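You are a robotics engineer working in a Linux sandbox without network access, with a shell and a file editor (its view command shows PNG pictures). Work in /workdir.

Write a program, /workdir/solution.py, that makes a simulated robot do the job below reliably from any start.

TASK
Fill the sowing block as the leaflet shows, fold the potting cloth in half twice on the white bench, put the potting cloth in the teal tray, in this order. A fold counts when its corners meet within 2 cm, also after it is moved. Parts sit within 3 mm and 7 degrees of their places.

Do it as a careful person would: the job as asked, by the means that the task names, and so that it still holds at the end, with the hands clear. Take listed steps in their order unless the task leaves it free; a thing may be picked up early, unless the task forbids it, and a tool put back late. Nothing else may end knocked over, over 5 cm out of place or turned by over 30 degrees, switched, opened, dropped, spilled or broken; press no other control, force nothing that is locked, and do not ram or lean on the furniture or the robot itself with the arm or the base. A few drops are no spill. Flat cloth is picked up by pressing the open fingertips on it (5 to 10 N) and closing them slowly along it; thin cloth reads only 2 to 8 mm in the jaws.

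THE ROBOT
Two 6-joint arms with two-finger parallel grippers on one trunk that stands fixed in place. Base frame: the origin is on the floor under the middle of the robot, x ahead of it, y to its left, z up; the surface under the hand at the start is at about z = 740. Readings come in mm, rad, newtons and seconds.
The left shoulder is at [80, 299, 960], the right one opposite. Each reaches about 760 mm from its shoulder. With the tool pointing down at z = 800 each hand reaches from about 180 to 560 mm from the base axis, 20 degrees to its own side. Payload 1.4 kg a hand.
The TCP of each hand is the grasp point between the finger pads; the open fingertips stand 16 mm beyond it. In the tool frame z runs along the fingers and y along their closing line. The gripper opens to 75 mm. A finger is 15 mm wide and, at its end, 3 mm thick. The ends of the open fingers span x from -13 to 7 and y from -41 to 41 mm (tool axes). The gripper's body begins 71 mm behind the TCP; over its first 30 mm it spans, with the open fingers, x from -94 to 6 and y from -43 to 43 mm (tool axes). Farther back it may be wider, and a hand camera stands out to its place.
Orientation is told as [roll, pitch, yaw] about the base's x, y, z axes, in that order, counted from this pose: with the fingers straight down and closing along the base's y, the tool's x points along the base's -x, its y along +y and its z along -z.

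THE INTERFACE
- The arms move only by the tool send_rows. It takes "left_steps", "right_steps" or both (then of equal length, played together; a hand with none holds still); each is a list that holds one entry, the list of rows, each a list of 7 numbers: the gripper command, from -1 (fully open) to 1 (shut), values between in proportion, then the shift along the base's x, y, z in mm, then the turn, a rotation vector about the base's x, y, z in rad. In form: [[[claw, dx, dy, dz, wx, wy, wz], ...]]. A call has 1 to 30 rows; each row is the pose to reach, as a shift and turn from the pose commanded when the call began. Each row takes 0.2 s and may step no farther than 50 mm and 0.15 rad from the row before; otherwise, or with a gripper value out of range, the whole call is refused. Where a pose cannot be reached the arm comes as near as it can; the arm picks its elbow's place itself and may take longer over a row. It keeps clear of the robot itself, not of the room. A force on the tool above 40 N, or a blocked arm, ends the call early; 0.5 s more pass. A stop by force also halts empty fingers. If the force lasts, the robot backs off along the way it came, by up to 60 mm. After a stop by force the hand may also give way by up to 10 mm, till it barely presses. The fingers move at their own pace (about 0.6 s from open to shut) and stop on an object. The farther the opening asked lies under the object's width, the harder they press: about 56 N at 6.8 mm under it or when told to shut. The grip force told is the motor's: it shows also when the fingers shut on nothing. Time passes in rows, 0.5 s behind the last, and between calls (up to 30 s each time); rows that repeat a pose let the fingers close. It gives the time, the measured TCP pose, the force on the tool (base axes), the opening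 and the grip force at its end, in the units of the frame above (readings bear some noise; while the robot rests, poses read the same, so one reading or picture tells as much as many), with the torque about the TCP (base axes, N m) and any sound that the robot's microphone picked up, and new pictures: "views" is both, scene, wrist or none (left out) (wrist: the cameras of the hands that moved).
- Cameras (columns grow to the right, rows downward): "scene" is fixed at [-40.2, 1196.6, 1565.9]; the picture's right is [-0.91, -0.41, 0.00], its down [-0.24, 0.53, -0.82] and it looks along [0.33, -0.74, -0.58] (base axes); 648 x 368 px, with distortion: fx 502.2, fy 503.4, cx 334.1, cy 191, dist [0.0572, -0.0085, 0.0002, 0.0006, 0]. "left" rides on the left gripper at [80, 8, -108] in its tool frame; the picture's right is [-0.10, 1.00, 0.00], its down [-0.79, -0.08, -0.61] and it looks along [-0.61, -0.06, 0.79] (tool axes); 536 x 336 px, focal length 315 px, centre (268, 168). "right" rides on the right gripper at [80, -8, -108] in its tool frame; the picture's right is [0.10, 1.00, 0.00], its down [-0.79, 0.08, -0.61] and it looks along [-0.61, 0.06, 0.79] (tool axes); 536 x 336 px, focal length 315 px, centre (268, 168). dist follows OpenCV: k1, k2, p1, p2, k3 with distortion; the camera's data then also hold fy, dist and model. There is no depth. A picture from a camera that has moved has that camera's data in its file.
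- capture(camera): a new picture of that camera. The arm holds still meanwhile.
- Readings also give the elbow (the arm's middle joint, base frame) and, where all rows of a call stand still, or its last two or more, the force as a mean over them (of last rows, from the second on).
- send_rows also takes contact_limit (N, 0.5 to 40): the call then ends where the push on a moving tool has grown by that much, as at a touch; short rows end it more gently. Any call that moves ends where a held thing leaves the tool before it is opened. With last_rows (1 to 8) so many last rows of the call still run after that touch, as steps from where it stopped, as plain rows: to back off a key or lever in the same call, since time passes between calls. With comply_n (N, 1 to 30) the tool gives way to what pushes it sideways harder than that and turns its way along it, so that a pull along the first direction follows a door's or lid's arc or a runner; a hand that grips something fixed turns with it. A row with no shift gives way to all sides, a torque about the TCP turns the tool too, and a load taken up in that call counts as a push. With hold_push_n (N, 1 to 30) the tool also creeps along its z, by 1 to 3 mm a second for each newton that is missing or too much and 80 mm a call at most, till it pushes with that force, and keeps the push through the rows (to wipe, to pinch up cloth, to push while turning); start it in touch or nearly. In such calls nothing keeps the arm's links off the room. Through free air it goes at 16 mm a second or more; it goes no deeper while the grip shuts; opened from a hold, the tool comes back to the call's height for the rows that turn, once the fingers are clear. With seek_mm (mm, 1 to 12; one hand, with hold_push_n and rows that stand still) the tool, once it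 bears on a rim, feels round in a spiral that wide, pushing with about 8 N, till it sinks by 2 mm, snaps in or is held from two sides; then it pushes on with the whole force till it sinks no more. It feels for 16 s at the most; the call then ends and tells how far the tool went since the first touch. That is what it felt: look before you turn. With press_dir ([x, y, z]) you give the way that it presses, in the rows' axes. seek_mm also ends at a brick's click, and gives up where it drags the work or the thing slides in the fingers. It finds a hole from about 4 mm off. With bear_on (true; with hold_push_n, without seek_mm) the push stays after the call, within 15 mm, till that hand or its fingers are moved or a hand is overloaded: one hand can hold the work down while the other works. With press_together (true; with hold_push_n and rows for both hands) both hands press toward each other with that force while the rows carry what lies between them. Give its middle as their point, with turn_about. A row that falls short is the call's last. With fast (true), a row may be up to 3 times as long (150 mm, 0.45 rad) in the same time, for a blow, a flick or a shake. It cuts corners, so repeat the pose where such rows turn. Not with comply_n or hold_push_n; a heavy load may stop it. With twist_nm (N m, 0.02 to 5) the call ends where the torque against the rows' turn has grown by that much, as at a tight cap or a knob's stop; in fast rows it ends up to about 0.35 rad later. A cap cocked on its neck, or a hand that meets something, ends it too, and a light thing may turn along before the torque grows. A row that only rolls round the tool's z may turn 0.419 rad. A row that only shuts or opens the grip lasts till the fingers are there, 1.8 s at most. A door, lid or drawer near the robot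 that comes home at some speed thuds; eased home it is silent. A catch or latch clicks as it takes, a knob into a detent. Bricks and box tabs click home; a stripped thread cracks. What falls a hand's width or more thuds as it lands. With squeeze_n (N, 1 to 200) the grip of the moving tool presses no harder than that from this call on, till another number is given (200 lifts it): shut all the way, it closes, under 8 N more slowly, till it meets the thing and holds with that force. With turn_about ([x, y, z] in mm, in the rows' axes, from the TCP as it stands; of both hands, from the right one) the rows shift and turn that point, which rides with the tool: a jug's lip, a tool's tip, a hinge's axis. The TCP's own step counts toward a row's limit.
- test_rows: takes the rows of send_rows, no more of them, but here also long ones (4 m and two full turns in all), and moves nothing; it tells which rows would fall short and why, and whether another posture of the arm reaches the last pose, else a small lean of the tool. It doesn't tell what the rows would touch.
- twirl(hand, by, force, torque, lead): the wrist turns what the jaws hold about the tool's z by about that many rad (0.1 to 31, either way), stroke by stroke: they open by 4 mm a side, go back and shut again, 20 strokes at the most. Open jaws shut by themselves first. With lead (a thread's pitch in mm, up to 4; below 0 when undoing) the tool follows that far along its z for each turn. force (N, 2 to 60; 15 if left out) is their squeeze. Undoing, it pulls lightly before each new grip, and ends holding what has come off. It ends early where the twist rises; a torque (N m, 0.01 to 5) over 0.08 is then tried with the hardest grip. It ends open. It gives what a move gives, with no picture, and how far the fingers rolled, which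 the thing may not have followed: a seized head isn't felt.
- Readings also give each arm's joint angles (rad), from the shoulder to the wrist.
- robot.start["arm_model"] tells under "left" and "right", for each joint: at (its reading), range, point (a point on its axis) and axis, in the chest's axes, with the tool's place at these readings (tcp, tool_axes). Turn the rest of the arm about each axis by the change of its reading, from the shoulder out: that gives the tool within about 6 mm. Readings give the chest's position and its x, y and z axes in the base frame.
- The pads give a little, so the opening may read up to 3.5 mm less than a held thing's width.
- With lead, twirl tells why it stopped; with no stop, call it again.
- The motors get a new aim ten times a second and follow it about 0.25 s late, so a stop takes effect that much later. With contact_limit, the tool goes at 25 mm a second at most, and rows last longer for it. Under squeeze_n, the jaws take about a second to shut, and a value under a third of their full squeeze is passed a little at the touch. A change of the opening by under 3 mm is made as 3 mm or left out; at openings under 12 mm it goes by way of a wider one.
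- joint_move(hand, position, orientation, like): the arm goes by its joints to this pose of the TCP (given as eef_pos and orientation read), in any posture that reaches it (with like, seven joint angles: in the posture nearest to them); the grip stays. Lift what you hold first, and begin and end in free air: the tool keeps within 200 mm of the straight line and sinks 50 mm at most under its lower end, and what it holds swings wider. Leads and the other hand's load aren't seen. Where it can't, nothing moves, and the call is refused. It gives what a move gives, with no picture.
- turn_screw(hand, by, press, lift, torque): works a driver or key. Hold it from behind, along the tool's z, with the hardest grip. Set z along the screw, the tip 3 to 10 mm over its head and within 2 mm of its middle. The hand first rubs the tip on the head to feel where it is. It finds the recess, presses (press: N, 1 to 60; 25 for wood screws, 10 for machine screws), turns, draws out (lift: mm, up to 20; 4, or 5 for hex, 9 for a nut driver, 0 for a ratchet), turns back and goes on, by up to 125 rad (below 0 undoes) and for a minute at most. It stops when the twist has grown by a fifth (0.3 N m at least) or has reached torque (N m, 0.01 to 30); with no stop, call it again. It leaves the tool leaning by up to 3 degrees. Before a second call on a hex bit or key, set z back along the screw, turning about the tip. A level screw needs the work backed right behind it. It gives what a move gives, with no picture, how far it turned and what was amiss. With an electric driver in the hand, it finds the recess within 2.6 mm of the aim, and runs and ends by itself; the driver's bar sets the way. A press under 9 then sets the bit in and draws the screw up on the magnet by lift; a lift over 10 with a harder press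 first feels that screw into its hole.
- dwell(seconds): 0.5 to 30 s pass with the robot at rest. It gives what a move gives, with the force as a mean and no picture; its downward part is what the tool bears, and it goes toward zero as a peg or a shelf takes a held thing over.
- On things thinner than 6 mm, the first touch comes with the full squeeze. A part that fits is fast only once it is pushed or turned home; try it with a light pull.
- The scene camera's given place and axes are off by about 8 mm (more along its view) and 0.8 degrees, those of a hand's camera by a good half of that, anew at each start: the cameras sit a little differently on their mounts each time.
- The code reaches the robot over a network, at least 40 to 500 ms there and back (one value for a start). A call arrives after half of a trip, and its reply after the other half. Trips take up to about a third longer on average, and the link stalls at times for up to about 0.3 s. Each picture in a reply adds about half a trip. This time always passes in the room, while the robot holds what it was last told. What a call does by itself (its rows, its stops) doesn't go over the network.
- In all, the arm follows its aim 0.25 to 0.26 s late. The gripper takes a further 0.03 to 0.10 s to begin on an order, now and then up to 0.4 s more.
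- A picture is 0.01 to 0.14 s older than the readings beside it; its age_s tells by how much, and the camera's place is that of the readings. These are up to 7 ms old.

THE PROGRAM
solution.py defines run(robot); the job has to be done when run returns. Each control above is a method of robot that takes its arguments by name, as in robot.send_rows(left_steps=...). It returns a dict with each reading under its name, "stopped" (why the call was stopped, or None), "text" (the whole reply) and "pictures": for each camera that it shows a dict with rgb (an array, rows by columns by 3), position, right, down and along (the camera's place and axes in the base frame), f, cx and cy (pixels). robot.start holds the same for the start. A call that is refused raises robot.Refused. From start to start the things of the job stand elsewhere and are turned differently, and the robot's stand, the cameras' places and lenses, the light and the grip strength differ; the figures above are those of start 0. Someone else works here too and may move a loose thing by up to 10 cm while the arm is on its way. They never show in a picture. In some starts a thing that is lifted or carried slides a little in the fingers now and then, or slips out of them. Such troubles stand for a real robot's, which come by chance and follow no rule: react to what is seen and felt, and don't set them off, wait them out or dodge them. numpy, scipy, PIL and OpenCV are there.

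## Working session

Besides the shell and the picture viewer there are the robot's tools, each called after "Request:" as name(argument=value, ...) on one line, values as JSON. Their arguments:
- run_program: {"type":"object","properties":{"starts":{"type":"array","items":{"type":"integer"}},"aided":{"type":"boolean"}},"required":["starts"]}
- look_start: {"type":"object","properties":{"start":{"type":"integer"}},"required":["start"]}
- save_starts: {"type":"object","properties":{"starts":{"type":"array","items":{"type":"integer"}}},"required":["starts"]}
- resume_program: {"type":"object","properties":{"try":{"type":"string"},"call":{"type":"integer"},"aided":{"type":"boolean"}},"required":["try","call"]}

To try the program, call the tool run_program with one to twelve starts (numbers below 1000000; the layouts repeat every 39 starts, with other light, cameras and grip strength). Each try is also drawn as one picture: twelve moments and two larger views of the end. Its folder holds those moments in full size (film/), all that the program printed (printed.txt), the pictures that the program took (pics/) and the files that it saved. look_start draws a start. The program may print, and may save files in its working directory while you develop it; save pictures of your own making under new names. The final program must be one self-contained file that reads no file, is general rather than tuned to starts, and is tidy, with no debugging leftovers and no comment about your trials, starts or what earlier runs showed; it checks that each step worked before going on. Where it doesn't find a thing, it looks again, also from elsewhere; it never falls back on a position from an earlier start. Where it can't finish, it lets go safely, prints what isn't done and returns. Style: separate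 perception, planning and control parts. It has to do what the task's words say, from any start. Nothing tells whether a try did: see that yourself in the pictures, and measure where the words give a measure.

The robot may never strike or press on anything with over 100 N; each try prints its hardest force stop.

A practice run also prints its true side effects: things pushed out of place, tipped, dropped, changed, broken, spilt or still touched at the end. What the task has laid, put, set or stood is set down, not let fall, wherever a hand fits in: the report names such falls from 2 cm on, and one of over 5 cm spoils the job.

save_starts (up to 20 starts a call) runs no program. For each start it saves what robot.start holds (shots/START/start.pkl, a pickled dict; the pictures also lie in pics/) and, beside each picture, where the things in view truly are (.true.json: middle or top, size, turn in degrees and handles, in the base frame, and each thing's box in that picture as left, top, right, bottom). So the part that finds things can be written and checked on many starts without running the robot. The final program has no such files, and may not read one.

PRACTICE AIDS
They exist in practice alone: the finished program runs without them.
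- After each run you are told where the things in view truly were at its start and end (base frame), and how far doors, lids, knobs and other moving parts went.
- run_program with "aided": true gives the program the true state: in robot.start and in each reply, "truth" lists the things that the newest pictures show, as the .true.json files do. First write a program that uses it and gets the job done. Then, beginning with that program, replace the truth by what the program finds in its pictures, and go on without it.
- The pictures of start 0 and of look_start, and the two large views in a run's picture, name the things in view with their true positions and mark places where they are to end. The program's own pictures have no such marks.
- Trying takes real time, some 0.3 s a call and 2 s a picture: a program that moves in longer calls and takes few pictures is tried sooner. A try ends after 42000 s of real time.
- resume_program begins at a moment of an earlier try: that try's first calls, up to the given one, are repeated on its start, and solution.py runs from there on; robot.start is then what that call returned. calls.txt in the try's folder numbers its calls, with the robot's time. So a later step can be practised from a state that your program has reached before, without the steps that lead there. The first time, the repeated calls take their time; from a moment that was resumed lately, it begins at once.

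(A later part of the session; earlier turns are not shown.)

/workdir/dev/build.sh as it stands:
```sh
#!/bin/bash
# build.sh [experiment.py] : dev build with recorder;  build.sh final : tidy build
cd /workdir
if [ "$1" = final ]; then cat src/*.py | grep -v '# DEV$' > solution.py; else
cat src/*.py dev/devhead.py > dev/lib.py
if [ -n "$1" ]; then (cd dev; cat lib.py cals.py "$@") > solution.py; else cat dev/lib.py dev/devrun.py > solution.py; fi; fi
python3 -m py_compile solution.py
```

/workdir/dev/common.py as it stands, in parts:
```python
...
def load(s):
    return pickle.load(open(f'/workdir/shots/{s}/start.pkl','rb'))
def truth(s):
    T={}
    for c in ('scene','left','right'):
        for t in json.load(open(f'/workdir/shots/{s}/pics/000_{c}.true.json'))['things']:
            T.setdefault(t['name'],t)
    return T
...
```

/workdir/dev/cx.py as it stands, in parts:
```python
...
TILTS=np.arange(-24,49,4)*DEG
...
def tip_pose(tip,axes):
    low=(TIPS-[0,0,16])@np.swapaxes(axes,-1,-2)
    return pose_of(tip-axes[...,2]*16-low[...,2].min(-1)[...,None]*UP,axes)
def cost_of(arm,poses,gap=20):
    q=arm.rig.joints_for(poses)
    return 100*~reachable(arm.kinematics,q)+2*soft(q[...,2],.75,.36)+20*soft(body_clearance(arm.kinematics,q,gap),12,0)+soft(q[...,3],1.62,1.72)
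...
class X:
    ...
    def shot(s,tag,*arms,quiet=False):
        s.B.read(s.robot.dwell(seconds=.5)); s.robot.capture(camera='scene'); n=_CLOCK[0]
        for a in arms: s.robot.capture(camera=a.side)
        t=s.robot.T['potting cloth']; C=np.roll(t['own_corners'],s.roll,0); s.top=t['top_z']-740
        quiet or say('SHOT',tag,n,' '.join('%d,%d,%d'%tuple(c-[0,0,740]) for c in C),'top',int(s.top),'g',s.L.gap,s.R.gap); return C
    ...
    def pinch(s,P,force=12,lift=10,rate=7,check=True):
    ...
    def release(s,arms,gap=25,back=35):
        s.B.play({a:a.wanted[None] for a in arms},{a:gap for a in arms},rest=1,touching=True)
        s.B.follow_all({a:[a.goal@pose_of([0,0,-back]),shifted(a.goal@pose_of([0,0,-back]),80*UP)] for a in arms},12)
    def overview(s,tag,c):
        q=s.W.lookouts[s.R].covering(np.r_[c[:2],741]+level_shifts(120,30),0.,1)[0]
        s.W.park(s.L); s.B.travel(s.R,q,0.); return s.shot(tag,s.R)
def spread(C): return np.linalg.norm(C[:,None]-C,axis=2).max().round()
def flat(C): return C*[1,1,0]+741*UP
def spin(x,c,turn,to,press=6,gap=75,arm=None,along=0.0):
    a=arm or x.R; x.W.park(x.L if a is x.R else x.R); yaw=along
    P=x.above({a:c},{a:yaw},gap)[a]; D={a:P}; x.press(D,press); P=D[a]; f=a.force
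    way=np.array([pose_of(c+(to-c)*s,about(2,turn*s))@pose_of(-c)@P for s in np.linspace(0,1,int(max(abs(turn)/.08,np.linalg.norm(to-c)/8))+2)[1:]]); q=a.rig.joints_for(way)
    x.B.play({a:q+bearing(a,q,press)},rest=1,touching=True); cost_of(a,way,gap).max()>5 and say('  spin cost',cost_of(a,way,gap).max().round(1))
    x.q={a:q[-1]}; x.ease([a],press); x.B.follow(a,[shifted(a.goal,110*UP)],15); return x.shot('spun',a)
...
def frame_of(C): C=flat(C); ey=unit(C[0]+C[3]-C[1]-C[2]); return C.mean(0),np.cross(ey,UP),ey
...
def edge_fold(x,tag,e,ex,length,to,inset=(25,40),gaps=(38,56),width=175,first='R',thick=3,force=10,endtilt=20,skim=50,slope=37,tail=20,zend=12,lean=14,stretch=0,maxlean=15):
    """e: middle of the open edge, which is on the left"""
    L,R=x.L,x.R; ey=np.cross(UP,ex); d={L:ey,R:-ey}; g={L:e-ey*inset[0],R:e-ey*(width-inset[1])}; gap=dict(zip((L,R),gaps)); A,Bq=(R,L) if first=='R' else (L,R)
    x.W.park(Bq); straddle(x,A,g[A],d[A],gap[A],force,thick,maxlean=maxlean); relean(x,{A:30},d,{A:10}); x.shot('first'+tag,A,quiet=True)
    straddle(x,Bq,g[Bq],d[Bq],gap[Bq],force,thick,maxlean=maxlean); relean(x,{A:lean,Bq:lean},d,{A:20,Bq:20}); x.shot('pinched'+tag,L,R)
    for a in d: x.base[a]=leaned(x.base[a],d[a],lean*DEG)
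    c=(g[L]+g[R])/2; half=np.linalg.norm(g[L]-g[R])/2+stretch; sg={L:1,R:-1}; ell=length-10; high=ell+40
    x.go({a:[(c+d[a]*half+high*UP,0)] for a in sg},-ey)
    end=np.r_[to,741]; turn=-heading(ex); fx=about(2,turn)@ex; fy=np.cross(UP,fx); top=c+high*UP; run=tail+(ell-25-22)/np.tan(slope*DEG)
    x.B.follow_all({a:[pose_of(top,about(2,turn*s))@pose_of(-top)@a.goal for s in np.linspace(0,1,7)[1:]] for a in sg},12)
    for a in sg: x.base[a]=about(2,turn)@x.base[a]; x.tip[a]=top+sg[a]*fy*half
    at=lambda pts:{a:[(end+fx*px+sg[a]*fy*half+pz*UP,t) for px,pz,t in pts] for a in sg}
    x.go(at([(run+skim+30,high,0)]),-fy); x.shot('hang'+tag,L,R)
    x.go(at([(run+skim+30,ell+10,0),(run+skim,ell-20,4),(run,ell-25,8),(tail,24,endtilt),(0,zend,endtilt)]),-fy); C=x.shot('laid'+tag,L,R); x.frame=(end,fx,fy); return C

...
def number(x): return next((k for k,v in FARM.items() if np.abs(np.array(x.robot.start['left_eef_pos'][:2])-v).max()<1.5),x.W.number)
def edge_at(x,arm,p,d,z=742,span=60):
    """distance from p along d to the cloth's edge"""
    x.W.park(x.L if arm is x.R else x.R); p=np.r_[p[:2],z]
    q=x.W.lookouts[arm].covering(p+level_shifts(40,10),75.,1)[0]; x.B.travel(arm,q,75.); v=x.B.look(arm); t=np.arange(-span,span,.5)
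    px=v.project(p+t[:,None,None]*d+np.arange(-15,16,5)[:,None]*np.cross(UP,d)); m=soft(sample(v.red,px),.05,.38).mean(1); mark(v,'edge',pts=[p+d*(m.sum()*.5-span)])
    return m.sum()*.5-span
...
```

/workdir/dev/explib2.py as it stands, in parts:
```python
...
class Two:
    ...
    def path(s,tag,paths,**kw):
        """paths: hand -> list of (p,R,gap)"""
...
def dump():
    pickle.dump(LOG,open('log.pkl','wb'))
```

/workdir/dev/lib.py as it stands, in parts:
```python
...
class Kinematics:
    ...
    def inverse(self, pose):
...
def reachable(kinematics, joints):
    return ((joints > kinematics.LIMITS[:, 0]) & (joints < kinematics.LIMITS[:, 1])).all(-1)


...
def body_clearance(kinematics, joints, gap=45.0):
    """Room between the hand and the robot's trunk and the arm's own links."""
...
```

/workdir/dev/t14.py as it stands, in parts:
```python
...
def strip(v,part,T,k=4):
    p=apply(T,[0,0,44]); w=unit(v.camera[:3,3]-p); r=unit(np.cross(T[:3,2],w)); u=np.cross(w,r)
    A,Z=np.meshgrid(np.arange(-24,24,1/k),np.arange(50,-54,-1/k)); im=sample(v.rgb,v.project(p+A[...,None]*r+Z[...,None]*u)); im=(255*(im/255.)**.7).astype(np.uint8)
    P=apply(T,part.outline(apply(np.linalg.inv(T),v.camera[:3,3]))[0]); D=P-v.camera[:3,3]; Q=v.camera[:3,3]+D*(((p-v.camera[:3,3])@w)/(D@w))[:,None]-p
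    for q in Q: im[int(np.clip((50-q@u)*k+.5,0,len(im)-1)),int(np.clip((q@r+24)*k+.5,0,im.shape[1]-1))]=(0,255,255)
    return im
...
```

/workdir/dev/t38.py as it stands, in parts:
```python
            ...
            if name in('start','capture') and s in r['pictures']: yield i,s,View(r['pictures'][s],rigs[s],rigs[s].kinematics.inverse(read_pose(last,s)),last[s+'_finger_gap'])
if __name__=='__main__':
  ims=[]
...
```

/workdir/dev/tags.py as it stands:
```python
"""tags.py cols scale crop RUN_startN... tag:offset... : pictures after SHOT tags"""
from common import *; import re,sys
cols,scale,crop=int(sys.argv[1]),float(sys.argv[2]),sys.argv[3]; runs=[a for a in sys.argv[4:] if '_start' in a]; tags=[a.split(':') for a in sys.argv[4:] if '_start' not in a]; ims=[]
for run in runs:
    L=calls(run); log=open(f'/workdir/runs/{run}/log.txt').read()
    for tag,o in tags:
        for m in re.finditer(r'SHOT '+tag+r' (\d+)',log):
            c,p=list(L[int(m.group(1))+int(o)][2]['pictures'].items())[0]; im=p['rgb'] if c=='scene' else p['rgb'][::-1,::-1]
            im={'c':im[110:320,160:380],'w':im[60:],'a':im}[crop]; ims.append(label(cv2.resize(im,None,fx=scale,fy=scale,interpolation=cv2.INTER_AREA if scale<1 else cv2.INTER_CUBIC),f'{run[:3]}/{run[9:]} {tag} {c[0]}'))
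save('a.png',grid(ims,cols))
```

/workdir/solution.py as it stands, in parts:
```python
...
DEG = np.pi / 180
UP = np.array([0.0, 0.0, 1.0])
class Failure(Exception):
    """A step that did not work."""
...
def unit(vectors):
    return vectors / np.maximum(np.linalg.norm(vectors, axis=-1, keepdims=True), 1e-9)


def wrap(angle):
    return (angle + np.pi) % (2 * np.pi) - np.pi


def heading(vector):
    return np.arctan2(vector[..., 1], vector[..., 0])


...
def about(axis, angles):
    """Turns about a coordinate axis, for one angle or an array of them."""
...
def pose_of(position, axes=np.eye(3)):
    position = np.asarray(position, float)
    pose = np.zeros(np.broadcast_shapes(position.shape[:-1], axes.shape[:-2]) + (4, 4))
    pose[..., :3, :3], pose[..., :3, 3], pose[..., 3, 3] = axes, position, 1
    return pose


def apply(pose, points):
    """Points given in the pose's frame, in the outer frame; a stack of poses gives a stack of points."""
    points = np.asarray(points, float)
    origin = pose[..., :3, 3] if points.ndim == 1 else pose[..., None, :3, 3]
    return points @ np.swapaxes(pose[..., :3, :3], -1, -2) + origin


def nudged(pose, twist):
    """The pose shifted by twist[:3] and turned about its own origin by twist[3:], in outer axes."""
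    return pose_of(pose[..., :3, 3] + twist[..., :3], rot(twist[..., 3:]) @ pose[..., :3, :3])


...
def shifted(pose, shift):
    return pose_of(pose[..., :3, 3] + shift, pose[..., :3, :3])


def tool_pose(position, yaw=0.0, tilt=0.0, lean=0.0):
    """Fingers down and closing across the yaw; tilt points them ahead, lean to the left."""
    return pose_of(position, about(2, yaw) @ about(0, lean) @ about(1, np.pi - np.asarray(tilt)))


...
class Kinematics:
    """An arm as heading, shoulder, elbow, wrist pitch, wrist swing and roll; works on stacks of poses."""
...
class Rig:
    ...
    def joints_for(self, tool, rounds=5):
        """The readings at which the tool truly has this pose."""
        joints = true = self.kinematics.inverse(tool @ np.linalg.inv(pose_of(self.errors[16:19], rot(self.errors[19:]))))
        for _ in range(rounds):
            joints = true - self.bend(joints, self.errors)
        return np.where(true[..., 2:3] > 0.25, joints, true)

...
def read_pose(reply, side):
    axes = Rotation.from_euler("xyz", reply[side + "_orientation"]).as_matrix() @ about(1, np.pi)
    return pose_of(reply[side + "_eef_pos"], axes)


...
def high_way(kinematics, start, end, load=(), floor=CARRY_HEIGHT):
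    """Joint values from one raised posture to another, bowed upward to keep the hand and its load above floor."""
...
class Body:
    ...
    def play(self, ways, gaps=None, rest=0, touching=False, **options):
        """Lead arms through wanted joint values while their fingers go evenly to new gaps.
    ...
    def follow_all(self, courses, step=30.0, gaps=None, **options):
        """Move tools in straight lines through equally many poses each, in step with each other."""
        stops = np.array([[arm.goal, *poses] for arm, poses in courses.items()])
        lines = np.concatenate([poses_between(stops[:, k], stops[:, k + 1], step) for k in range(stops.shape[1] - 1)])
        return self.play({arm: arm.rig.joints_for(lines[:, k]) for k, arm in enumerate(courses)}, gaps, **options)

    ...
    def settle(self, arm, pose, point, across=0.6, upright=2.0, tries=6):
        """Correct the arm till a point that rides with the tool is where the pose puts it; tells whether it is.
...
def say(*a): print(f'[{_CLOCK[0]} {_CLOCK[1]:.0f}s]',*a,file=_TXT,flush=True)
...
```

```bash
cd /workdir && cat dev/common.py | head -30; sed -n '/^class Rig/,/^@dataclass/p' src/20_see.py | head -75; sed -n '/^class Obstacles/,/^class Access/p' src/44_grasps.py
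```

```text
import pickle, json, numpy as np, cv2
def load(s):
    return pickle.load(open(f'/workdir/shots/{s}/start.pkl','rb'))
def truth(s):
    T={}
    for c in ('scene','left','right'):
        for t in json.load(open(f'/workdir/shots/{s}/pics/000_{c}.true.json'))['things']:
            T.setdefault(t['name'],t)
    return T
def save(name,rgb):
    cv2.imwrite('/workdir/view/'+name, cv2.cvtColor(np.ascontiguousarray(rgb),cv2.COLOR_RGB2BGR))
def grid(ims,n):
    h=max(i.shape[0] for i in ims); w=max(i.shape[1] for i in ims)
    out=np.zeros((h*((len(ims)+n-1)//n),w*n,3),np.uint8)
    for k,i in enumerate(ims):
        out[(k//n)*h:(k//n)*h+i.shape[0],(k%n)*w:(k%n)*w+i.shape[1]]=i
    return out
def label(im,t):
    im=np.ascontiguousarray(im).copy()
    cv2.putText(im,str(t),(4,16),cv2.FONT_HERSHEY_SIMPLEX,0.55,(255,255,0),2)
    return im
from scipy.spatial.transform import Rotation as Rot
def up(i,k): return cv2.resize(np.ascontiguousarray(i),None,fx=k,fy=k,interpolation=cv2.INTER_CUBIC)
def rlog(d): return pickle.load(open(f'/workdir/runs/{d}/log.pkl','rb'))
def calls(d):
    f=open(f'/workdir/runs/{d}/log.pkl','rb'); out=[]
    while True:
        try: out.append(pickle.load(f))
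        except Exception: return out
def scatter(x,y,c=None,xl=None,yl=None,title='',size=260,step=None):
class Rig:
    """Where an arm's tool and camera truly are, given its joint readings.

    The errors are a shift and turn of the workspace, which the joints follow only so far, joint offsets, sag under
    the hand's weight, and a shift and turn of the tool. The tool's place reads about true at the workspace's middle.
    """

    USUAL = np.r_[0, 0, 2, np.array([0, -0.5, 0, *[0] * 6, 0.25, 0.25, 0.8, 0.4]) * DEG, 0.7, 0, -1.1, 0, 0, 0]
    SPREAD = np.r_[12, 8, 3, np.array([0.3, 0.5, 1, 1, 0.3, 0.3, 2.8, 1.5, 3, 0.3, 0.4, 0.6, 0.7]) * DEG, [0.8] * 3, [0.25 * DEG] * 3]
    FOLLOWED = 0.15

    def __init__(self, start, side):
        picture = start["pictures"][side]
        self.kinematics, self.lens = Kinematics(start, side), Lens(picture)
        self.middle = np.array([400, self.kinematics.base[1], 850])
        self.errors = self.USUAL
        self.white = np.full(3, 180.0, np.float32)
        axes = rot(rotvec(np.array([picture["right"], picture["down"], picture["along"]]).T))
        self.mount = np.linalg.inv(read_pose(start, side)) @ pose_of(picture["position"], axes)

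    def bend(self, joints, errors):
        kinematics, small = self.kinematics, 1e-3
        move = pose_of(self.middle + small * errors[:3], rot(small * errors[3:6])) @ pose_of(-self.middle)
        follow = (kinematics.inverse(move @ kinematics.forward(joints)) - joints) / small
        follow *= self.FOLLOWED / np.maximum(np.abs(follow).max(-1, keepdims=True), self.FOLLOWED)
        return follow + errors[6:12] + kinematics.levers(joints) * np.r_[0, errors[12:16], 0]

    def tool(self, joints, errors=None):
        errors = self.errors if errors is None else errors
        return self.kinematics.forward(joints + self.bend(joints, errors)) @ pose_of(errors[16:19], rot(errors[19:]))

    def joints_for(self, tool, rounds=5):
        """The readings at which the tool truly has this pose."""
        joints = true = self.kinematics.inverse(tool @ np.linalg.inv(pose_of(self.errors[16:19], rot(self.errors[19:]))))
        for _ in range(rounds):
            joints = true - self.bend(joints, self.errors)
        return np.where(true[..., 2:3] > 0.25, joints, true)

    def fit_mount(self, view):
        """Correct the camera's place on the hand by the fingers' outline; tells whether that was found."""
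        points, directions = Hand.outline(view.gap)
        pixels, normals = view.normals(apply(view.tool, points), directions @ view.tool[:3, :3].T)
        grey = cv2.GaussianBlur(view.edges.mean(2), (0, 0), 2)
        slope = np.dstack([cv2.Sobel(grey, -1, 1, 0), cv2.Sobel(grey, -1, 0, 1)])
        shifts = grid_of(*[np.arange(-12, 12.1, 1.5)] * 3)
        across = (sample(slope, view.project(apply(view.tool, points + shifts[:, None]))) * normals).sum(2)
        guess = view.tool @ pose_of(shifts[np.minimum(np.abs(across), 3).sum(1).argmax()])
        fit = align([(view, self.lens.free_of(view.camera, []))], lambda eye: (points, directions), guess,
                    spread_of(8, 0.4 * DEG), (5, 3, 2, 1.5), view.tool)
        if fit.support > 0.6:
            self.mount = np.linalg.inv(fit.pose) @ view.camera
            view.place()
        return fit.support > 0.6


def read_pose(reply, side):
    axes = Rotation.from_euler("xyz", reply[side + "_orientation"]).as_matrix() @ about(1, np.pi)
    return pose_of(reply[side + "_eef_pos"], axes)


class Sighting:
    """The block's pose as one camera saw it, with the means to weigh a miss against it.

    Sightings with the same stay number saw the block at the same place.
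    """

    def __init__(self, view, fit, stay):
        self.rig, self.joints, self.stay = view.rig, view.joints, stay
        self.seen = np.linalg.inv(view.tool) @ fit.pose
        lever = fit.pose[:3, 3] - apply(view.tool, [0, 0, -170])
        play = np.block([[np.eye(3), np.cross(np.eye(3), lever).T], [np.zeros((3, 3)), np.eye(3)]])
        play = play * np.r_[[0.5] * 3, [0.12 * DEG] * 3]
        self.whiten = np.linalg.inv(np.linalg.cholesky(fit.covariance + play @ play.T))


class Obstacles:
    """The bench, the block and the parts, as the hand must keep clear of them."""

    def __init__(self, block, places):
        self.block, self.places = block, places

    def clearance(self, tools, balls, with_block=True):
        """Least room around balls that ride with each tool pose."""
        centres = apply(tools, balls[:, :3]).reshape(-1, 3)
        room = np.full(len(centres), 60.0)
        low = np.flatnonzero(centres[:, 2] - np.resize(balls[:, 3], len(centres)) < BENCH + 120)
        centres = centres[low]
        if with_block:
            room[low] = np.minimum(centres[:, 2] - BENCH + 4, Block.distance(apply(np.linalg.inv(self.block), centres)) + 6)
        for part, pose in self.places.items():
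            near = np.flatnonzero(np.linalg.norm(centres - apply(pose, [0, 0, 40]), axis=1) < 110)
            distance = part.distance(apply(np.linalg.inv(pose), centres[near]))
            room[low[near]] = np.minimum(room[low[near]], distance)
        room = room.reshape(tools.shape[:-2] + (-1,))
        return np.where(room < 60, room - balls[:, 3], 60).min(-1)


@dataclass(eq=False)
class Access:
```

```bash
cd /workdir && cat > dev/cy.py <<'EOF'
def lay_way(arm,frames,liked,spot,axes,gap=5):
    """frames: n x (x,y,z,heading)"""
    F=pose_of(frames[:,:3],about(2,frames[:,3])); poses=tip_pose(apply(F,spot)[:,None],F[:,None,:3,:3]@about(1,-TILTS)@axes)
    cost=np.abs(TILTS-liked[:,None])+cost_of(arm,poses,gap); ch=np.abs(TILTS[:,None]-TILTS); ch=.5*ch+30*(ch>9*DEG); tot=cost[0]+30*(np.abs(TILTS)>5*DEG); back=[]
    for c in cost[1:]: m=tot[None]+ch; back.append(m.argmin(1)); tot=m.min(1)+c
    k=[tot.argmin()]
    for b in back[::-1]: k.append(b[k[-1]])
    k=k[::-1]
    if tot.min()>100: say('   tilts',arm.side,(TILTS[k]/DEG).round().astype(int).tolist(),np.flatnonzero(cost[np.arange(len(k)),k]>50),len(k)); raise Failure('unreachable')
    return poses[np.arange(len(k)),k],TILTS[k]
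def fold3(x,tag,spots,yaws,own,gaps,length,trail,to,head,endtilt=36,force=12,skim=50,slope=37,tail=20,zend=8,rate=7,stretch=0):
    L,R=x.L,x.R; P={}; c=(spots[L]+spots[R])/2; ey=unit(spots[L]-spots[R]); ex=np.cross(ey,UP); ex*=np.sign(ex@trail); F0=pose_of(c,about(2,heading(ex)))
    for a,p in spots.items():
        axes=tool_pose(np.zeros(3),yaws[a],TILTS)[:,:3,:3]; poses=tip_pose((p+np.linspace(110,0,5)[:,None]*UP)[:,None],axes)
        cc=cost_of(a,poses,gaps[a]).max(0)+np.abs(TILTS-own[a]*DEG); k=cc.argmin(); P[a]=poses[:,k]; x.base[a]=axes[k]; x.tip[a]=p; say('  own',a.side[0],round(TILTS[k]/DEG),round(cc[k],1))
    ell=length-24; high=ell+45; run=tail+(ell-47)/np.tan(slope*DEG); h0=heading(ex); h1=h0+wrap(head*DEG-h0); d=about(2,h1)[:,0]; end=np.r_[to,741]
    st=[np.r_[c+10*UP,h0,0],np.r_[c+high*UP,h0,0]]+[np.r_[end+d*px+pz*UP,h1,t*DEG] for px,pz,t in [(run+skim+10,high,0),(run+skim+10,ell+10,0),(run+skim,ell-20,4),(run,ell-25,12),(tail,22,endtilt),(0,zend,endtilt)]]
    segs=[np.linspace(a,b,int(max(np.linalg.norm(b[:3]-a[:3])/15,abs(b[3]-a[3])/.08))+2)[1:] for a,b in zip(st,st[1:])]; fr=np.concatenate(segs); cut=len(segs[0])+len(segs[1]); W={}
    for a in spots: W[a],t=lay_way(a,fr[:,:4],fr[:,4],apply(np.linalg.inv(F0),spots[a])*(1+stretch/60),F0[:3,:3].T@x.base[a]); say('  tilt',a.side[0],round(t[cut]/DEG),round(t[-1]/DEG))
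    x.B.play({a:high_way(a.kinematics,a.wanted,a.rig.joints_for(P[a][0])) for a in P},gaps)
    x.B.follow_all({a:[*P[a][1:-1],shifted(P[a][-1],10*UP)] for a in P},18,rest=1)
    for a in P: x.B.settle(a,shifted(P[a][-1],10*UP),[0,0,16],1.0,4)
    x.shot('above'+tag,L,R); x.pinch({a:P[a][-1] for a in P},force,rate=rate); x.shot('pinched'+tag,L,R)
    x.B.follow_all({a:W[a][:cut] for a in W},45); x.shot('hang'+tag,L,R); x.B.follow_all({a:W[a][cut:] for a in W},45); return x.shot('laid'+tag,L,R)
def rel(tag,C,head):
    D=(C-C.mean(0))@about(2,head); say('RESULT',tag,spread(C),' '.join('%d,%d'%tuple(np.round(p[:2])) for p in D))
EOF
cat > dev/x6.py <<'EOF'
V={16:dict(),55:dict(head=55),94:dict(half=112),133:dict(head=55,half=112,shift=4),172:dict(off=-4),211:dict(head=55,endtilt=44,gaps=(52,60))}
def run(robot):
    x=X(robot); v=dict(V[number(x)]); say(v); L,R=x.L,x.R; head=v.pop('head',90); half=v.pop('half',135); gaps=dict(zip((L,R),v.pop('gaps',(48,56))))
    try:
        c,ex,ey=frame_of(x.shot('start')); to=np.array([435,-60,741.]); p=c+ex*140
        c,ex,ey=frame_of(spin(x,p,0,p+to-c,along=0)); c=c+ex*4+ey*(v.pop('off',0)-3); ex=unit(ex-ey*1*DEG); d=about(2,head*DEG)[:,0]
        C=fold3(x,'1',{L:c-ex*half,R:c+ex*half},{L:heading(ex),R:heading(ex)},{L:0,R:12},{L:48,R:48},162,ey,(np.array([425,-45,0])-d*80)[:2],head,endtilt=v.pop('endtilt',36)); x.release([L,R]); C=flat(x.shot('fold1',R))
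        ex=unit(C[2]+C[3]-C[0]-C[1]); ey=np.cross(UP,ex); c=C.mean(0); say('RESULT1',np.round([(C[0]-C[1])@ey,(C[0]-C[1])@ex,(C[3]-C[2])@ey,(C[3]-C[2])@ex]),round(heading(ex)/DEG))
        e=edge_at(x,R,c,ey); t=160+edge_at(x,L,c-ey*160,-ey,750); say('  open edge',e,'tube',t)
        g={L:c+ey*(e-10),R:c-ey*(t-26)+ex*v.pop('shift',0)}; u=heading(g[L]-g[R])
        C=fold3(x,'2',g,{L:u+np.pi,R:u},{L:24,R:32},gaps,171,ex,[300,-85],0,force=15)
        x.release([L,R]); C=x.shot('fold2',L,R); rel('2',C,0); x.overview('over',C.mean(0)-[80,80,0])
    except Exception: say('FAILED',traceback.format_exc()[-300:]); x.shot('end',x.R)
EOF
dev/build.sh cx.py cy.py x6.py && cd dev && cat > fake.py <<'EOF'
"""dry run of solution.py with a perfect robot and a still cloth"""
import sys,numpy as np,pickle; sys.path.insert(0,'/workdir'); from common import *
import solution as S
st=load(16); k={s:S.Kinematics(st,s) for s in ('left','right')}
print(st.keys()); print([ (t['name']) for t in truth(16).values()]); print(truth(16)['potting cloth'])
EOF
python3 fake.py | cut -c1-900
```

```text
dict_keys(['stopped', 'text', 'time_s', 'left_eef_pos', 'left_orientation', 'left_contact_force', 'left_moment', 'left_finger_gap', 'left_gripper_force', 'left_joint angles', 'left_elbow', 'right_eef_pos', 'right_orientation', 'right_contact_force', 'right_moment', 'right_finger_gap', 'right_gripper_force', 'right_joint angles', 'right_elbow', 'chest position', 'chest axes', 'pictures', 'arm_model'])
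['sowing block', 'red seed tube', 'yellow seed tube', 'blue seed tube', 'green seed tube', 'purple seed tube', 'soil tamper', 'dust blower', 'leaf brush', 'dropper bottle', 'seedling dibber', 'potting cloth', 'white bench', 'teal tray']
{'name': 'potting cloth', 'centre': [379.0, -95.0, 741.0], 'corners': [[221.0, -268.0, 741.0], [562.0, -238.0, 741.0], [528.0, 84.0, 741.0], [187.0, 54.0, 742.0]], 'top_z': 743.0, 'own_corners': [[187.0, 54.0, 742.0], [221.0, -268.0, 741.0], [562.0, -238.0, 741.0], [528.0, 84.0, 741.0]], 'lies_open': 1.0, 'box': [315, 151, 420, 232]}
```

```bash
cd /workdir/dev && cat > fake.py <<'EOF'
"""dry run of solution.py with a perfect robot and an ideal cloth"""
import sys,os,numpy as np,pickle; sys.path.insert(0,'/workdir'); from common import *
os.makedirs('/tmp/fk',exist_ok=True); os.chdir('/tmp/fk')
import solution as S
class Fake:
    Refused=ValueError
    def __init__(s,n):
        s.start=dict(load(n)); s.T=truth(n); s.start['truth']=list(s.T.values()); s.t=0
        s.P={a:S.read_pose(s.start,a) for a in ('left','right')}; s.g={a:75. for a in s.P}; s.k={a:S.Kinematics(s.start,a) for a in s.P}; s.wr=999
    def reply(s):
        r=dict(stopped=None,text='',time_s=s.t,truth=list(s.T.values()),pictures={})
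        for a,P in s.P.items(): r.update({a+'_eef_pos':P[:3,3].tolist(),a+'_orientation':Rot.from_matrix(P[:3,:3]@S.about(1,-np.pi)).as_euler('xyz').tolist(),a+'_finger_gap':max(s.g[a],2.),a+'_contact_force':[0,0,0]})
        return r
    def send_rows(s,**k):
        ways={}
        for a in s.P:
            if a+'_steps' in k:
                rows=np.array(k[a+'_steps'][0]); d=np.diff(np.r_[np.zeros((1,6)),rows[:,1:]],axis=0); R=Rot.from_rotvec(np.r_[np.zeros((1,3)),rows[:,4:]])
                assert np.linalg.norm(d[:,:3],axis=1).max()<=50.01 and (R[1:]*R[:-1].inv()).magnitude().max()<=.1501,('step',a,np.linalg.norm(d[:,:3],axis=1).max(),(R[1:]*R[:-1].inv()).magnitude().max())
                ways[a]=S.nudged(s.P[a],rows[:,1:]); s.P[a]=ways[a][-1]; s.g[a]=(1-rows[-1,0])*37.5; n=len(rows)
        w=[S.apply(ways.get(a,s.P[a][None]),-s.k[a].hand) for a in s.P]; s.wr=min(s.wr,np.linalg.norm(w[0]-w[1],axis=1).min())
        s.t+=n*.2+.5; return s.reply()
    def dwell(s,seconds): s.t+=seconds; return s.reply()
    def test_rows(s,**k): return dict(text='fine')
    def capture(s,camera): return dict(pictures={camera:s.start['pictures'][camera]})
def corners(x): return np.array(x.robot.T['potting cloth']['own_corners'])
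def put(x,C): x.robot.robot.T['potting cloth']['own_corners']=C.tolist(); x.robot.T['potting cloth']['own_corners']=C.tolist(); return C
if __name__=='__main__':
    f3,sp=S.fold3,S.spin
    def fold3(x,tag,spots,yaws,own,gaps,length,trail,to,head,**k):
        C=corners(x); f3(x,tag,spots,yaws,own,gaps,length,trail,to,head,**k); c=sum(spots.values())/2; ey=S.unit(spots[x.L]-spots[x.R]); ex=np.cross(ey,S.UP); ex*=np.sign(ex@trail)
        D=(C-c)@S.about(2,S.heading(ex)); D[:,0]=abs(D[:,0])-12; print('  wrists',round(x.robot.robot.wr)); x.robot.robot.wr=999; return put(x,D@S.about(2,head*S.DEG).T+np.r_[to,741])
    def spin(x,c,turn,to,**k): C=corners(x); sp(x,c,turn,to,**k); return put(x,(C-c)@S.about(2,turn).T+to)
    S.fold3,S.spin,S.edge_at=fold3,spin,lambda *a:3.
    S.say=lambda *a: None if str(a[0]).strip().startswith(('settle','SHOT','pinch')) else print(*a,end=' |')
    for n in S.V: S.number=lambda x:n; S._CLOCK[:]=0,0; S.run(Fake(16)); print()
EOF
python3 fake.py 2>&1 | cut -c1-420
```

```text
{} |  lean right 16 0.3 |  spin cost 102.0 |  own l 0 0.0 |  own r 32 0.3 |  tilt l 0 -4 |  tilt r 28 36 |  wrists 111
RESULT1 [ 6. -6.  6. -6.] 0 |  open edge 3.0 tube 163.0 |  own l 24 0.0 |  own r 32 0.0 |  tilt l 20 36 |  tilt r 0 24 |  wrists 177
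RESULT 2 8.0 3,3 -3,-3 3,-3 -3,3 |
{'head': 55} |  lean right 16 0.3 |  spin cost 102.0 |  own l 0 0.0 |  own r 32 0.3 |  tilt l 0 8 |  tilt r 24 36 |  wrists 111
RESULT1 [ 6. -6.  6. -6.] -35 |  open edge 3.0 tube 163.0 |  own l 16 1.2 |  own r 32 0.0 |  tilt l 24 36 |  tilt r 0 24 |  wrists 151
RESULT 2 8.0 3,3 -3,-3 3,-3 -3,3 |
{'half': 112} |  lean right 16 0.3 |  spin cost 102.0 |  own l 4 0.1 |  own r 24 0.2 |  tilt l 0 -4 |  tilt r 32 36 |  wrists 106
RESULT1 [ 6. -6.  6. -6.] 0 |  open edge 3.0 tube 163.0 |  own l 24 0.0 |  own r 32 0.0 |  tilt l 20 36 |  tilt r 0 24 |  wrists 179
RESULT 2 8.0 3,3 -3,-3 3,-3 -3,3 |
{'head': 55, 'half': 112, 'shift': 4} |  lean right 16 0.3 |  spin cost 102.0 |  own l 4 0.1 |  own r 24 0.2 |  tilt l 0 12 |  tilt r 28 36 |  wrists 106
RESULT1 [ 6. -6.  6. -6.] -35 |  open edge 3.0 tube 163.0 |  own l 24 1.1 |  own r 32 0.0 |  tilt l 20 36 |  tilt r 0 24 |  wrists 151
RESULT 2 17.0 3,8 -3,2 3,-8 -3,-2 |
{'off': -4} |  lean right 16 0.3 |  spin cost 102.0 |  own l 0 0.0 |  own r 32 0.3 |  tilt l 0 -4 |  tilt r 28 36 |  wrists 110
RESULT1 [14. -6. 14. -6.] 0 |  open edge 3.0 tube 163.0 |  own l 24 0.0 |  own r 32 0.0 |  tilt l 20 36 |  tilt r 0 24 |  wrists 177
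RESULT 2 15.0 3,7 -3,-7 3,-7 -3,7 |
{'head': 55, 'endtilt': 44, 'gaps': (52, 60)} |  lean right 16 0.3 |  spin cost 102.0 |  own l 0 0.0 |  own r 32 0.3 |  tilt l 0 8 |  tilt r 24 44 |  wrists 111
RESULT1 [ 6. -6.  6. -6.] -35 |  open edge 3.0 tube 163.0 |  own l 16 1.2 |  own r 32 0.0 |  tilt l 24 36 |  tilt r 0 24 |  wrists 165
RESULT 2 8.0 3,3 -3,-3 3,-3 -3,3 |
```

```bash
cd /workdir && cat > dev/x6.py <<'EOF'
V={16:dict(),55:dict(lo=-4,shift=-2),94:dict(lo=-8,head2=-20),133:dict(head=-120,lo=-4,shift=2),172:dict(lo=-4,endtilt=0,gaps=(48,48)),211:dict(head=-120,lo=-6,ro=-3,skim=20)}
def run(robot):
    x=X(robot); v=dict(V[number(x)]); say(v); L,R=x.L,x.R; head=v.pop('head',-132); half=v.pop('half',132); gaps=dict(zip((R,L),v.pop('gaps',(48,56))))
    try:
        c,ex,ey=frame_of(x.shot('start')); c=c-ey*5; d=about(2,head*DEG)[:,0]
        C=fold3(x,'1',{L:c+ey*half+ex*v.pop('lo',0),R:c-ey*half+ex*v.pop('ro',0)},{L:heading(-ey),R:heading(-ey)},{L:12,R:12},{L:48,R:48},171,-ex,(np.array([400,-75,0])-d*80)[:2],head,endtilt=v.pop('endtilt',16),skim=v.pop('skim',50)); x.release([L,R]); C=x.shot('fold1',R)
        c,ex,ey=frame_of(C); say('RESULT1',np.round([(C[0]-C[3])@ex,(C[0]-C[3])@ey,(C[1]-C[2])@ex,(C[1]-C[2])@ey]),round(heading(ex)/DEG))
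        ey=unit(flat(C)[3]-flat(C)[2]); ex=np.cross(ey,UP); e=edge_at(x,R,c,-ex); t=165+edge_at(x,L,c+ex*165,ex,750); say('  open edge',e,'tube',t)
        g={R:c-ex*(e-10),L:c+ex*(t-26)+ey*v.pop('shift',0)}; u=heading(g[L]-g[R]); h2=v.pop('head2',0)
        C=fold3(x,'2',g,{L:u+np.pi,R:u},{L:24,R:32},gaps,162,-ey,[300,-60],h2,force=15)
        x.release([L,R]); C=x.shot('fold2',L,R); rel('2',C,h2*DEG); x.overview('over',C.mean(0)-[80,-80,0])
    except Exception: say('FAILED',traceback.format_exc()[-300:]); x.shot('end',x.R)
EOF
dev/build.sh cx.py cy.py x6.py && cd dev && sed -i 's/w=\[S.apply(ways.get(a,s.P\[a\]\[None\]),-s.k\[a\].hand) for a in s.P\]; s.wr=min(s.wr,np.linalg.norm(w\[0\]-w\[1\],axis=1).min())/w=[S.apply(ways.get(a,s.P[a][None]),-s.k[a].hand) for a in s.P]; d=np.linalg.norm(w[0]-w[1],axis=1); s.wr=min(s.wr,d.min()); d.min()<178 and print("CLOSE",S._CLOCK[0],d.argmin(),n,round(d.min()),end=" |")/' fake.py && python3 fake.py 2>&1 | cut -c1-420
```

```text
{} |  own l 12 0.0 |  own r 12 0.0 |  tilt l 0 16 |  tilt r 0 -4 |  wrists 252
RESULT1 [-0.  6. -0.  6.] 48 |  open edge 3.0 tube 168.0 |  own r 32 0.0 |  own l 0 1.7 |  tilt r 0 28 |  tilt l 28 36 |CLOSE 34 9 14 136 |CLOSE 35 4 8 160 |CLOSE 36 0 2 160 |CLOSE 37 0 2 160 |CLOSE 42 0 2 160 |CLOSE 43 0 8 164 |CLOSE 45 3 4 159 |CLOSE 46 0 3 159 |CLOSE 51 0 22 159 |CLOSE 56 20 23 147 |  wrists 136
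CLOSE 61 0 2 147 |CLOSE 62 0 10 153 |RESULT 2 6.0 3,0 -3,0 3,0 -3,0 |
{'lo': -4, 'shift': -2} |  own l 12 0.0 |  own r 12 0.0 |  tilt l 0 16 |  tilt r 0 -4 |  wrists 252
RESULT1 [ 9. 11. -1. 11.] 48 |  open edge 3.0 tube 168.0 |  own r 32 0.0 |  own l 0 1.7 |  tilt r 0 28 |  tilt l 28 36 |CLOSE 34 9 14 135 |CLOSE 35 4 8 160 |CLOSE 36 0 2 160 |CLOSE 37 0 2 160 |CLOSE 42 0 2 160 |CLOSE 43 0 8 164 |CLOSE 45 3 4 159 |CLOSE 46 0 3 159 |CLOSE 51 0 22 159 |CLOSE 56 20 23 147 |  wrists 135
CLOSE 61 0 2 147 |CLOSE 62 0 10 153 |RESULT 2 14.0 5,5 -5,0 6,0 -6,-4 |
{'lo': -8, 'head2': -20} |  own l 12 0.0 |  own r 12 0.0 |  tilt l 0 16 |  tilt r 0 -4 |  wrists 252
RESULT1 [18. 16. -2. 16.] 48 |  open edge 3.0 tube 168.0 |  own r 32 0.0 |  own l 12 1.3 |  tilt r 0 24 |  tilt l 28 36 |CLOSE 34 8 14 153 |  wrists 153
RESULT 2 25.0 8,14 -8,-5 8,-4 -8,-4 |
{'head': -120, 'lo': -4, 'shift': 2} |  own l 12 0.0 |  own r 12 0.0 |  tilt l 0 16 |  tilt r 0 -8 |  wrists 249
RESULT1 [ 9. 11. -1. 11.] 60 |  open edge 3.0 tube 168.0 |  own r 32 0.0 |  own l 24 0.0 |  tilt r 0 28 |  tilt l 12 36 |  wrists 188
RESULT 2 18.0 6,10 -6,-5 5,-5 -5,0 |
{'lo': -4, 'endtilt': 0, 'gaps': (48, 48)} |  own l 12 0.0 |  own r 12 0.0 |  tilt l 0 0 |  tilt r 0 -4 |  wrists 252
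RESULT1 [ 9. 11. -1. 11.] 48 |  open edge 3.0 tube 168.0 |  own r 32 0.0 |  own l 4 1.5 |  tilt r 0 28 |  tilt l 24 36 |CLOSE 34 8 14 118 |CLOSE 35 4 8 173 |CLOSE 36 0 2 172 |CLOSE 37 0 2 172 |CLOSE 42 0 2 172 |CLOSE 43 0 8 176 |CLOSE 45 3 4 171 |CLOSE 46 0 3 171 |CLOSE 51 1 21 171 |CLOSE 56 20 23 159 |  wrists 118
CLOSE 61 0 2 159 |CLOSE 62 0 10 166 |RESULT 2 15.0 6,7 -6,-3 6,-2 -6,-2 |
{'head': -120, 'lo': -6, 'ro': -3, 'skim': 20} |  own l 12 0.0 |  own r 12 0.0 |  tilt l 0 16 |  tilt r 0 -8 |  wrists 249
RESULT1 [13. 10.  5. 10.] 60 |  open edge 3.0 tube 168.0 |  own r 32 0.0 |  own l 24 0.0 |  tilt r 0 28 |  tilt l 12 36 |  wrists 187
RESULT 2 16.0 5,8 -5,1 5,-5 -5,-5 |
```

```bash
cd /workdir/dev && python3 tags.py 4 0.62 a 036_start172 037_start94 037_start16 037_start55 fold1:1 spun:1 && sed -n '/^def run/,$p' ../runs/036_start172/solution.py 2>/dev/null | head -14 | cut -c1-250; ls ../runs/036_start172 | head -20
```

```text
def run(robot):
    x=X(robot); v=dict(V[number(x)]); say(v); y=-85; edge=x.robot.T['white bench']['top'][0]-345; X1=max(edge+35,285); L,R=x.L,x.R
    def res(C): c,ex,ey=frame_of(C); say('RESULT1',np.round([(C[0]-C[3])@ex,(C[0]-C[3])@ey,(C[1]-C[2])@ex,(C[1]-C[2])@ey]),round(heading(ex)/DEG)); return c,ex,ey
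    try:
        c,ex,ey=frame_of(x.shot('start')); lift_fold(x,'1',c,ex,132,(48,48),171,12,[X1,y]); x.release([x.L,x.R]); c,ex,ey=res(x.shot('fold1',x.R))
        roll=v.pop('roll',0); arch=v.pop('arch',0); v.setdefault('force',15)
        if roll: e=edge_at(x,R,c-ex*165,-ex,750); say('  tube at',165+e); c,ex,ey=res(roll_tube(x,c-ex*(165+e-22),-ex,roll))
        if arch: c,ex,ey=res(squeeze_in(x,c-ex*84,ex,70,arch))
        for k in range(2):
            c,ex,ey=res(spin(x,c-ex*84,90*DEG-heading(ex),np.array([max(edge+165,380),y,741]),along=10*DEG-30*DEG*(k==0),press=10))
            if abs(heading(ex)-90*DEG)<7*DEG: break
        e=edge_at(x,L,c,ex); t=165+edge_at(x,R,c-ex*165,-ex,750); say('  open edge',e,'tube',t); a=e-(9 if roll else 22); b=-t+30
        C=lift_fold(x,'2',c+ex*(a+b)/2,-ey,(a-b)/2,v.pop('gaps'),162,28,[max(X1,310),y],**v); say('RESULT2 held',spread(C))
        x.release([L,R]); C=x.shot('fold2',L,R); say('RESULT2',spread(C)); x.overview('over',C.mean(0)-[80,80,0])
cal.pkl
calls.txt
film
film.png
log.pkl
log.txt
m0061_edge.jpg
m0065_edge.jpg
pics
printed.txt
solution.py
```

View /workdir/view/a.png

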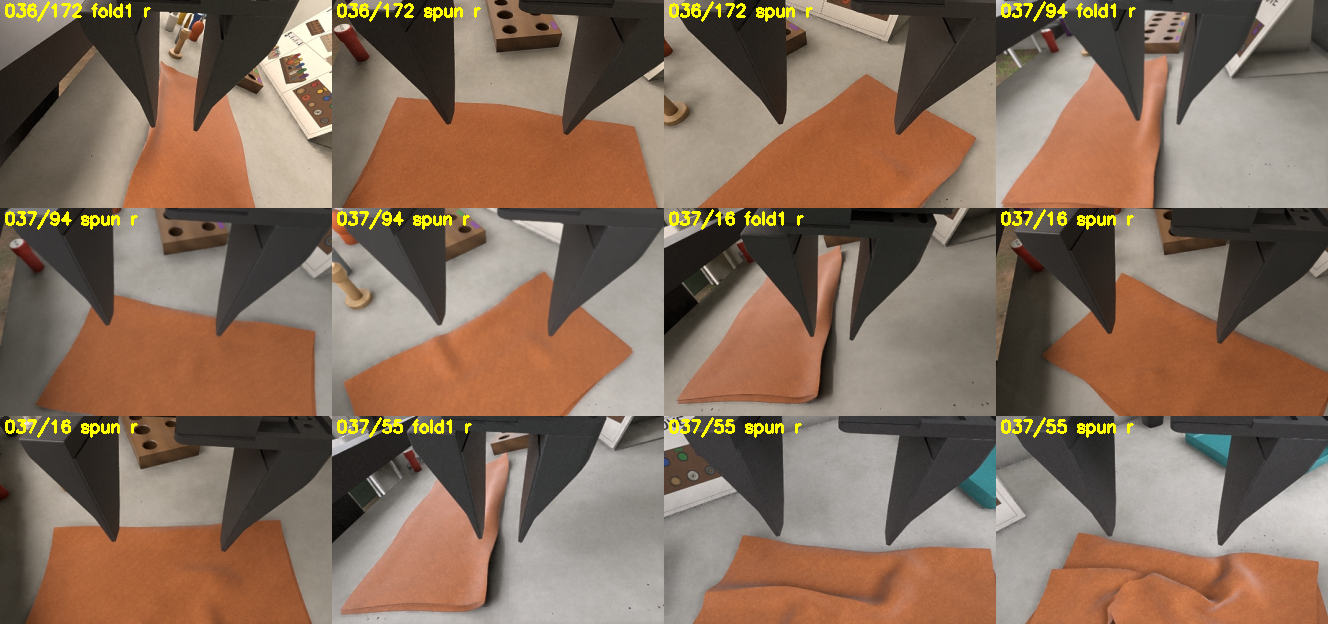

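```bash
cd /workdir && cat > dev/x8.py <<'EOF'
def run(robot):
    x=X(robot); L,R=x.L,x.R; rng=np.random.default_rng(number(x)); out=[]
    x.B.play({a:high_way(a.kinematics,a.wanted,a.kinematics.inverse(tool_pose([380,s*200,930],-60*DEG*(s>0),0.1))) for a,s in ((L,1),(R,-1))},{L:48,R:48},rest=1)
    while len(out)<260:
        kind=rng.choice(3,p=[.45,.45,.1]); U=rng.uniform; c=np.array([U(330,520),U(-160,40),rng.choice([741,741,820,930])])
        a=[U(0,95),U(-45,45),U(-45,45)][kind]*DEG; own=[(U(-8,28),U(0,44)),(U(8,44),U(8,44)),(U(-36,-12),U(-36,-12))][kind]; lay=(0,0) if rng.random()<.4 else U(-30,40,2)
        F=about(2,a); S=np.arange([330,250,250][kind],[150,70,70][kind],-6.5)[:27]; P={}
        for i,(arm,s) in enumerate(((L,1),(R,-1))):
            yaw=[-90,-90*s,90*s][kind]*DEG; axes=F@about(1,-lay[i]*DEG)@tool_pose(np.zeros(3),yaw,own[i]*DEG)[:3,:3]
            P[arm]=tip_pose(c+F[:,1]*s*S[:,None]/2,np.tile(axes,(len(S),1,1)))
        Q={arm:arm.kinematics.inverse(P[arm]) for arm in P}
        if not all((reachable(arm.kinematics,Q[arm])&(body_clearance(arm.kinematics,Q[arm])>10)).all() for arm in P): continue
        rows={}
        for arm in P:
            q=np.r_[np.linspace(arm.command,Q[arm][0],4)[1:-1],Q[arm]]; rows[arm.side+'_steps']=[arm.rows(q,[48]*len(q))]
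        try: t=x.robot.robot.test_rows(**rows)['text']
        except x.robot.Refused as e: t='REFUSED '+str(e)
        out.append((kind,S,Q[L],Q[R],t))
    pickle.dump(out,open('probe.pkl','wb'))
EOF
dev/build.sh cx.py x8.py
```

```text
(no output)
```

Request:
run_program(starts=[16,55], aided=true)

```text
start 16: the program ran to its end; ended at 28 s after 261 calls; force stops 0; side effects: none; picture: runs/038_start16/film.png
truly, at the start (base frame, mm): sowing block middle [499.0, 247.0, 754.0], turned -96.0 degrees; red seed tube middle [197.0, 170.0, 769.0], turned -68.0 degrees; yellow seed tube middle [308.0, 392.0, 769.0], turned 50.0 degrees; blue seed tube middle [356.0, 390.0, 769.0], turned -172.0 degrees; green seed tube middle [210.0, 452.0, 769.0], turned -107.0 degrees; purple seed tube middle [184.0, 294.0, 769.0], turned -54.0 degrees; soil tamper middle [307.0, 143.0, 775.0], turned 129.0 degrees; dust blower middle [359.0, 301.0, 782.0], turned -43.0 degrees; leaf brush middle [221.0, 356.0, 781.0], turned 102.0 degrees; dropper bottle middle [277.0, 293.0, 780.0], turned -9.0 degrees; seedling dibber middle [312.0, 219.0, 784.0], turned -116.0 degrees; potting cloth middle [379.0, -95.0, 741.0], its own corners [[187.0, 54.0, 742.0], [221.0, -268.0, 741.0], [562.0, -238.0, 741.0], [528.0, 84.0, 741.0]], 100% lying open; white bench top [498.0, -50.0, 740.0], turned -90.0 degrees; teal tray top [497.0, -458.0, 744.0], turned -101.0 degrees
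truly, at the end (base frame, mm): sowing block middle [499.0, 247.0, 754.0], turned -96.0 degrees; red seed tube middle [197.0, 170.0, 769.0], turned -68.0 degrees; yellow seed tube middle [308.0, 392.0, 769.0], turned 50.0 degrees; blue seed tube middle [356.0, 390.0, 769.0], turned -172.0 degrees; green seed tube middle [210.0, 452.0, 769.0], turned -107.0 degrees; purple seed tube middle [184.0, 294.0, 769.0], turned -54.0 degrees; soil tamper middle [307.0, 143.0, 775.0], turned 129.0 degrees; dust blower middle [359.0, 301.0, 782.0], turned -43.0 degrees; leaf brush middle [221.0, 356.0, 781.0], turned 102.0 degrees; dropper bottle middle [277.0, 293.0, 780.0], turned -9.0 degrees; seedling dibber middle [312.0, 219.0, 784.0], turned -116.0 degrees; potting cloth middle [379.0, -95.0, 741.0], its own corners [[187.0, 54.0, 742.0], [221.0, -268.0, 741.0], [562.0, -238.0, 741.0], [528.0, 84.0, 741.0]], 100% lying open; white bench top [498.0, -50.0, 740.0], turned -90.0 degrees; teal tray top [497.0, -458.0, 744.0], turned -101.0 degrees; teal tray middle [497.0, -458.0, 752.0], turned -101.0 degrees; sowing leaflet middle [720.0, 210.0, 873.0], turned -87.0 degrees

start 55: the program ran to its end; ended at 44 s after 261 calls; force stops 0; side effects: none; picture: runs/038_start55/film.png
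truly, at the start (base frame, mm): sowing block middle [499.0, 247.0, 754.0], turned -96.0 degrees; red seed tube middle [197.0, 170.0, 769.0], turned -68.0 degrees; yellow seed tube middle [308.0, 392.0, 769.0], turned 50.0 degrees; blue seed tube middle [356.0, 390.0, 769.0], turned -172.0 degrees; green seed tube middle [210.0, 452.0, 769.0], turned -107.0 degrees; purple seed tube middle [184.0, 294.0, 769.0], turned -54.0 degrees; soil tamper middle [307.0, 143.0, 775.0], turned 129.0 degrees; dust blower middle [359.0, 301.0, 782.0], turned -43.0 degrees; leaf brush middle [221.0, 356.0, 781.0], turned 102.0 degrees; dropper bottle middle [277.0, 293.0, 780.0], turned -9.0 degrees; seedling dibber middle [312.0, 219.0, 784.0], turned -116.0 degrees; potting cloth middle [379.0, -95.0, 741.0], its own corners [[187.0, 54.0, 742.0], [221.0, -268.0, 741.0], [562.0, -238.0, 741.0], [528.0, 84.0, 741.0]], 100% lying open; white bench top [498.0, -50.0, 740.0], turned -90.0 degrees; sowing leaflet middle [720.0, 210.0, 873.0], turned -87.0 degrees
truly, at the end (base frame, mm): sowing block middle [499.0, 247.0, 754.0], turned -96.0 degrees; red seed tube middle [197.0, 170.0, 769.0], turned -68.0 degrees; yellow seed tube middle [308.0, 392.0, 769.0], turned 50.0 degrees; blue seed tube middle [356.0, 390.0, 769.0], turned -172.0 degrees; green seed tube middle [210.0, 452.0, 769.0], turned -107.0 degrees; purple seed tube middle [184.0, 294.0, 769.0], turned -54.0 degrees; soil tamper middle [307.0, 143.0, 775.0], turned 129.0 degrees; dust blower middle [359.0, 301.0, 782.0], turned -43.0 degrees; leaf brush middle [221.0, 356.0, 781.0], turned 102.0 degrees; dropper bottle middle [277.0, 293.0, 780.0], turned -9.0 degrees; seedling dibber middle [312.0, 219.0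, 784.0], turned -116.0 degrees; potting cloth middle [379.0, -95.0, 741.0], its own corners [[187.0, 54.0, 742.0], [221.0, -268.0, 741.0], [562.0, -238.0, 741.0], [528.0, 84.0, 741.0]], 100% lying open; white bench top [498.0, -50.0, 740.0], turned -90.0 degrees; teal tray top [497.0, -458.0, 744.0], turned -101.0 degrees; teal tray middle [497.0, -458.0, 752.0], turned -101.0 degrees; sowing leaflet middle [720.0, 210.0, 873.0], turned -87.0 degrees
```

```bash
cd /workdir/dev && cat > t40.py <<'EOF'
from common import *; import re,collections
D=sum((pickle.load(open(f'/workdir/runs/038_start{s}/probe.pkl','rb')) for s in (16,55)),[])
print(collections.Counter(re.sub(r'[-\d.]+','#',d[4])[:150] for d in D).most_common(6))
print([d[4] for d in D if 'short' in d[4]][0][:900])
EOF
python3 t40.py
```

```text
[('every row is in reach', 493), ('left hand would fall short: row # (row #: the arm would meet the other arm; short by # mm and # rad; another posture of the arm reaches the last pose)', 16), ('right hand would fall short: row # (row #: the arm would meet the other arm; short by # mm and # rad; another posture of the arm reaches the last pose', 10), ('left hand would fall short: row #, #, # (row #: the arm would meet the other arm; short by # mm and # rad; no clear posture reaches the last pose from', 1)]
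right hand would fall short: row 22 (row 22: the arm would meet the other arm; short by 3.0 mm and 0.0 rad; another posture of the arm reaches the last pose)
```

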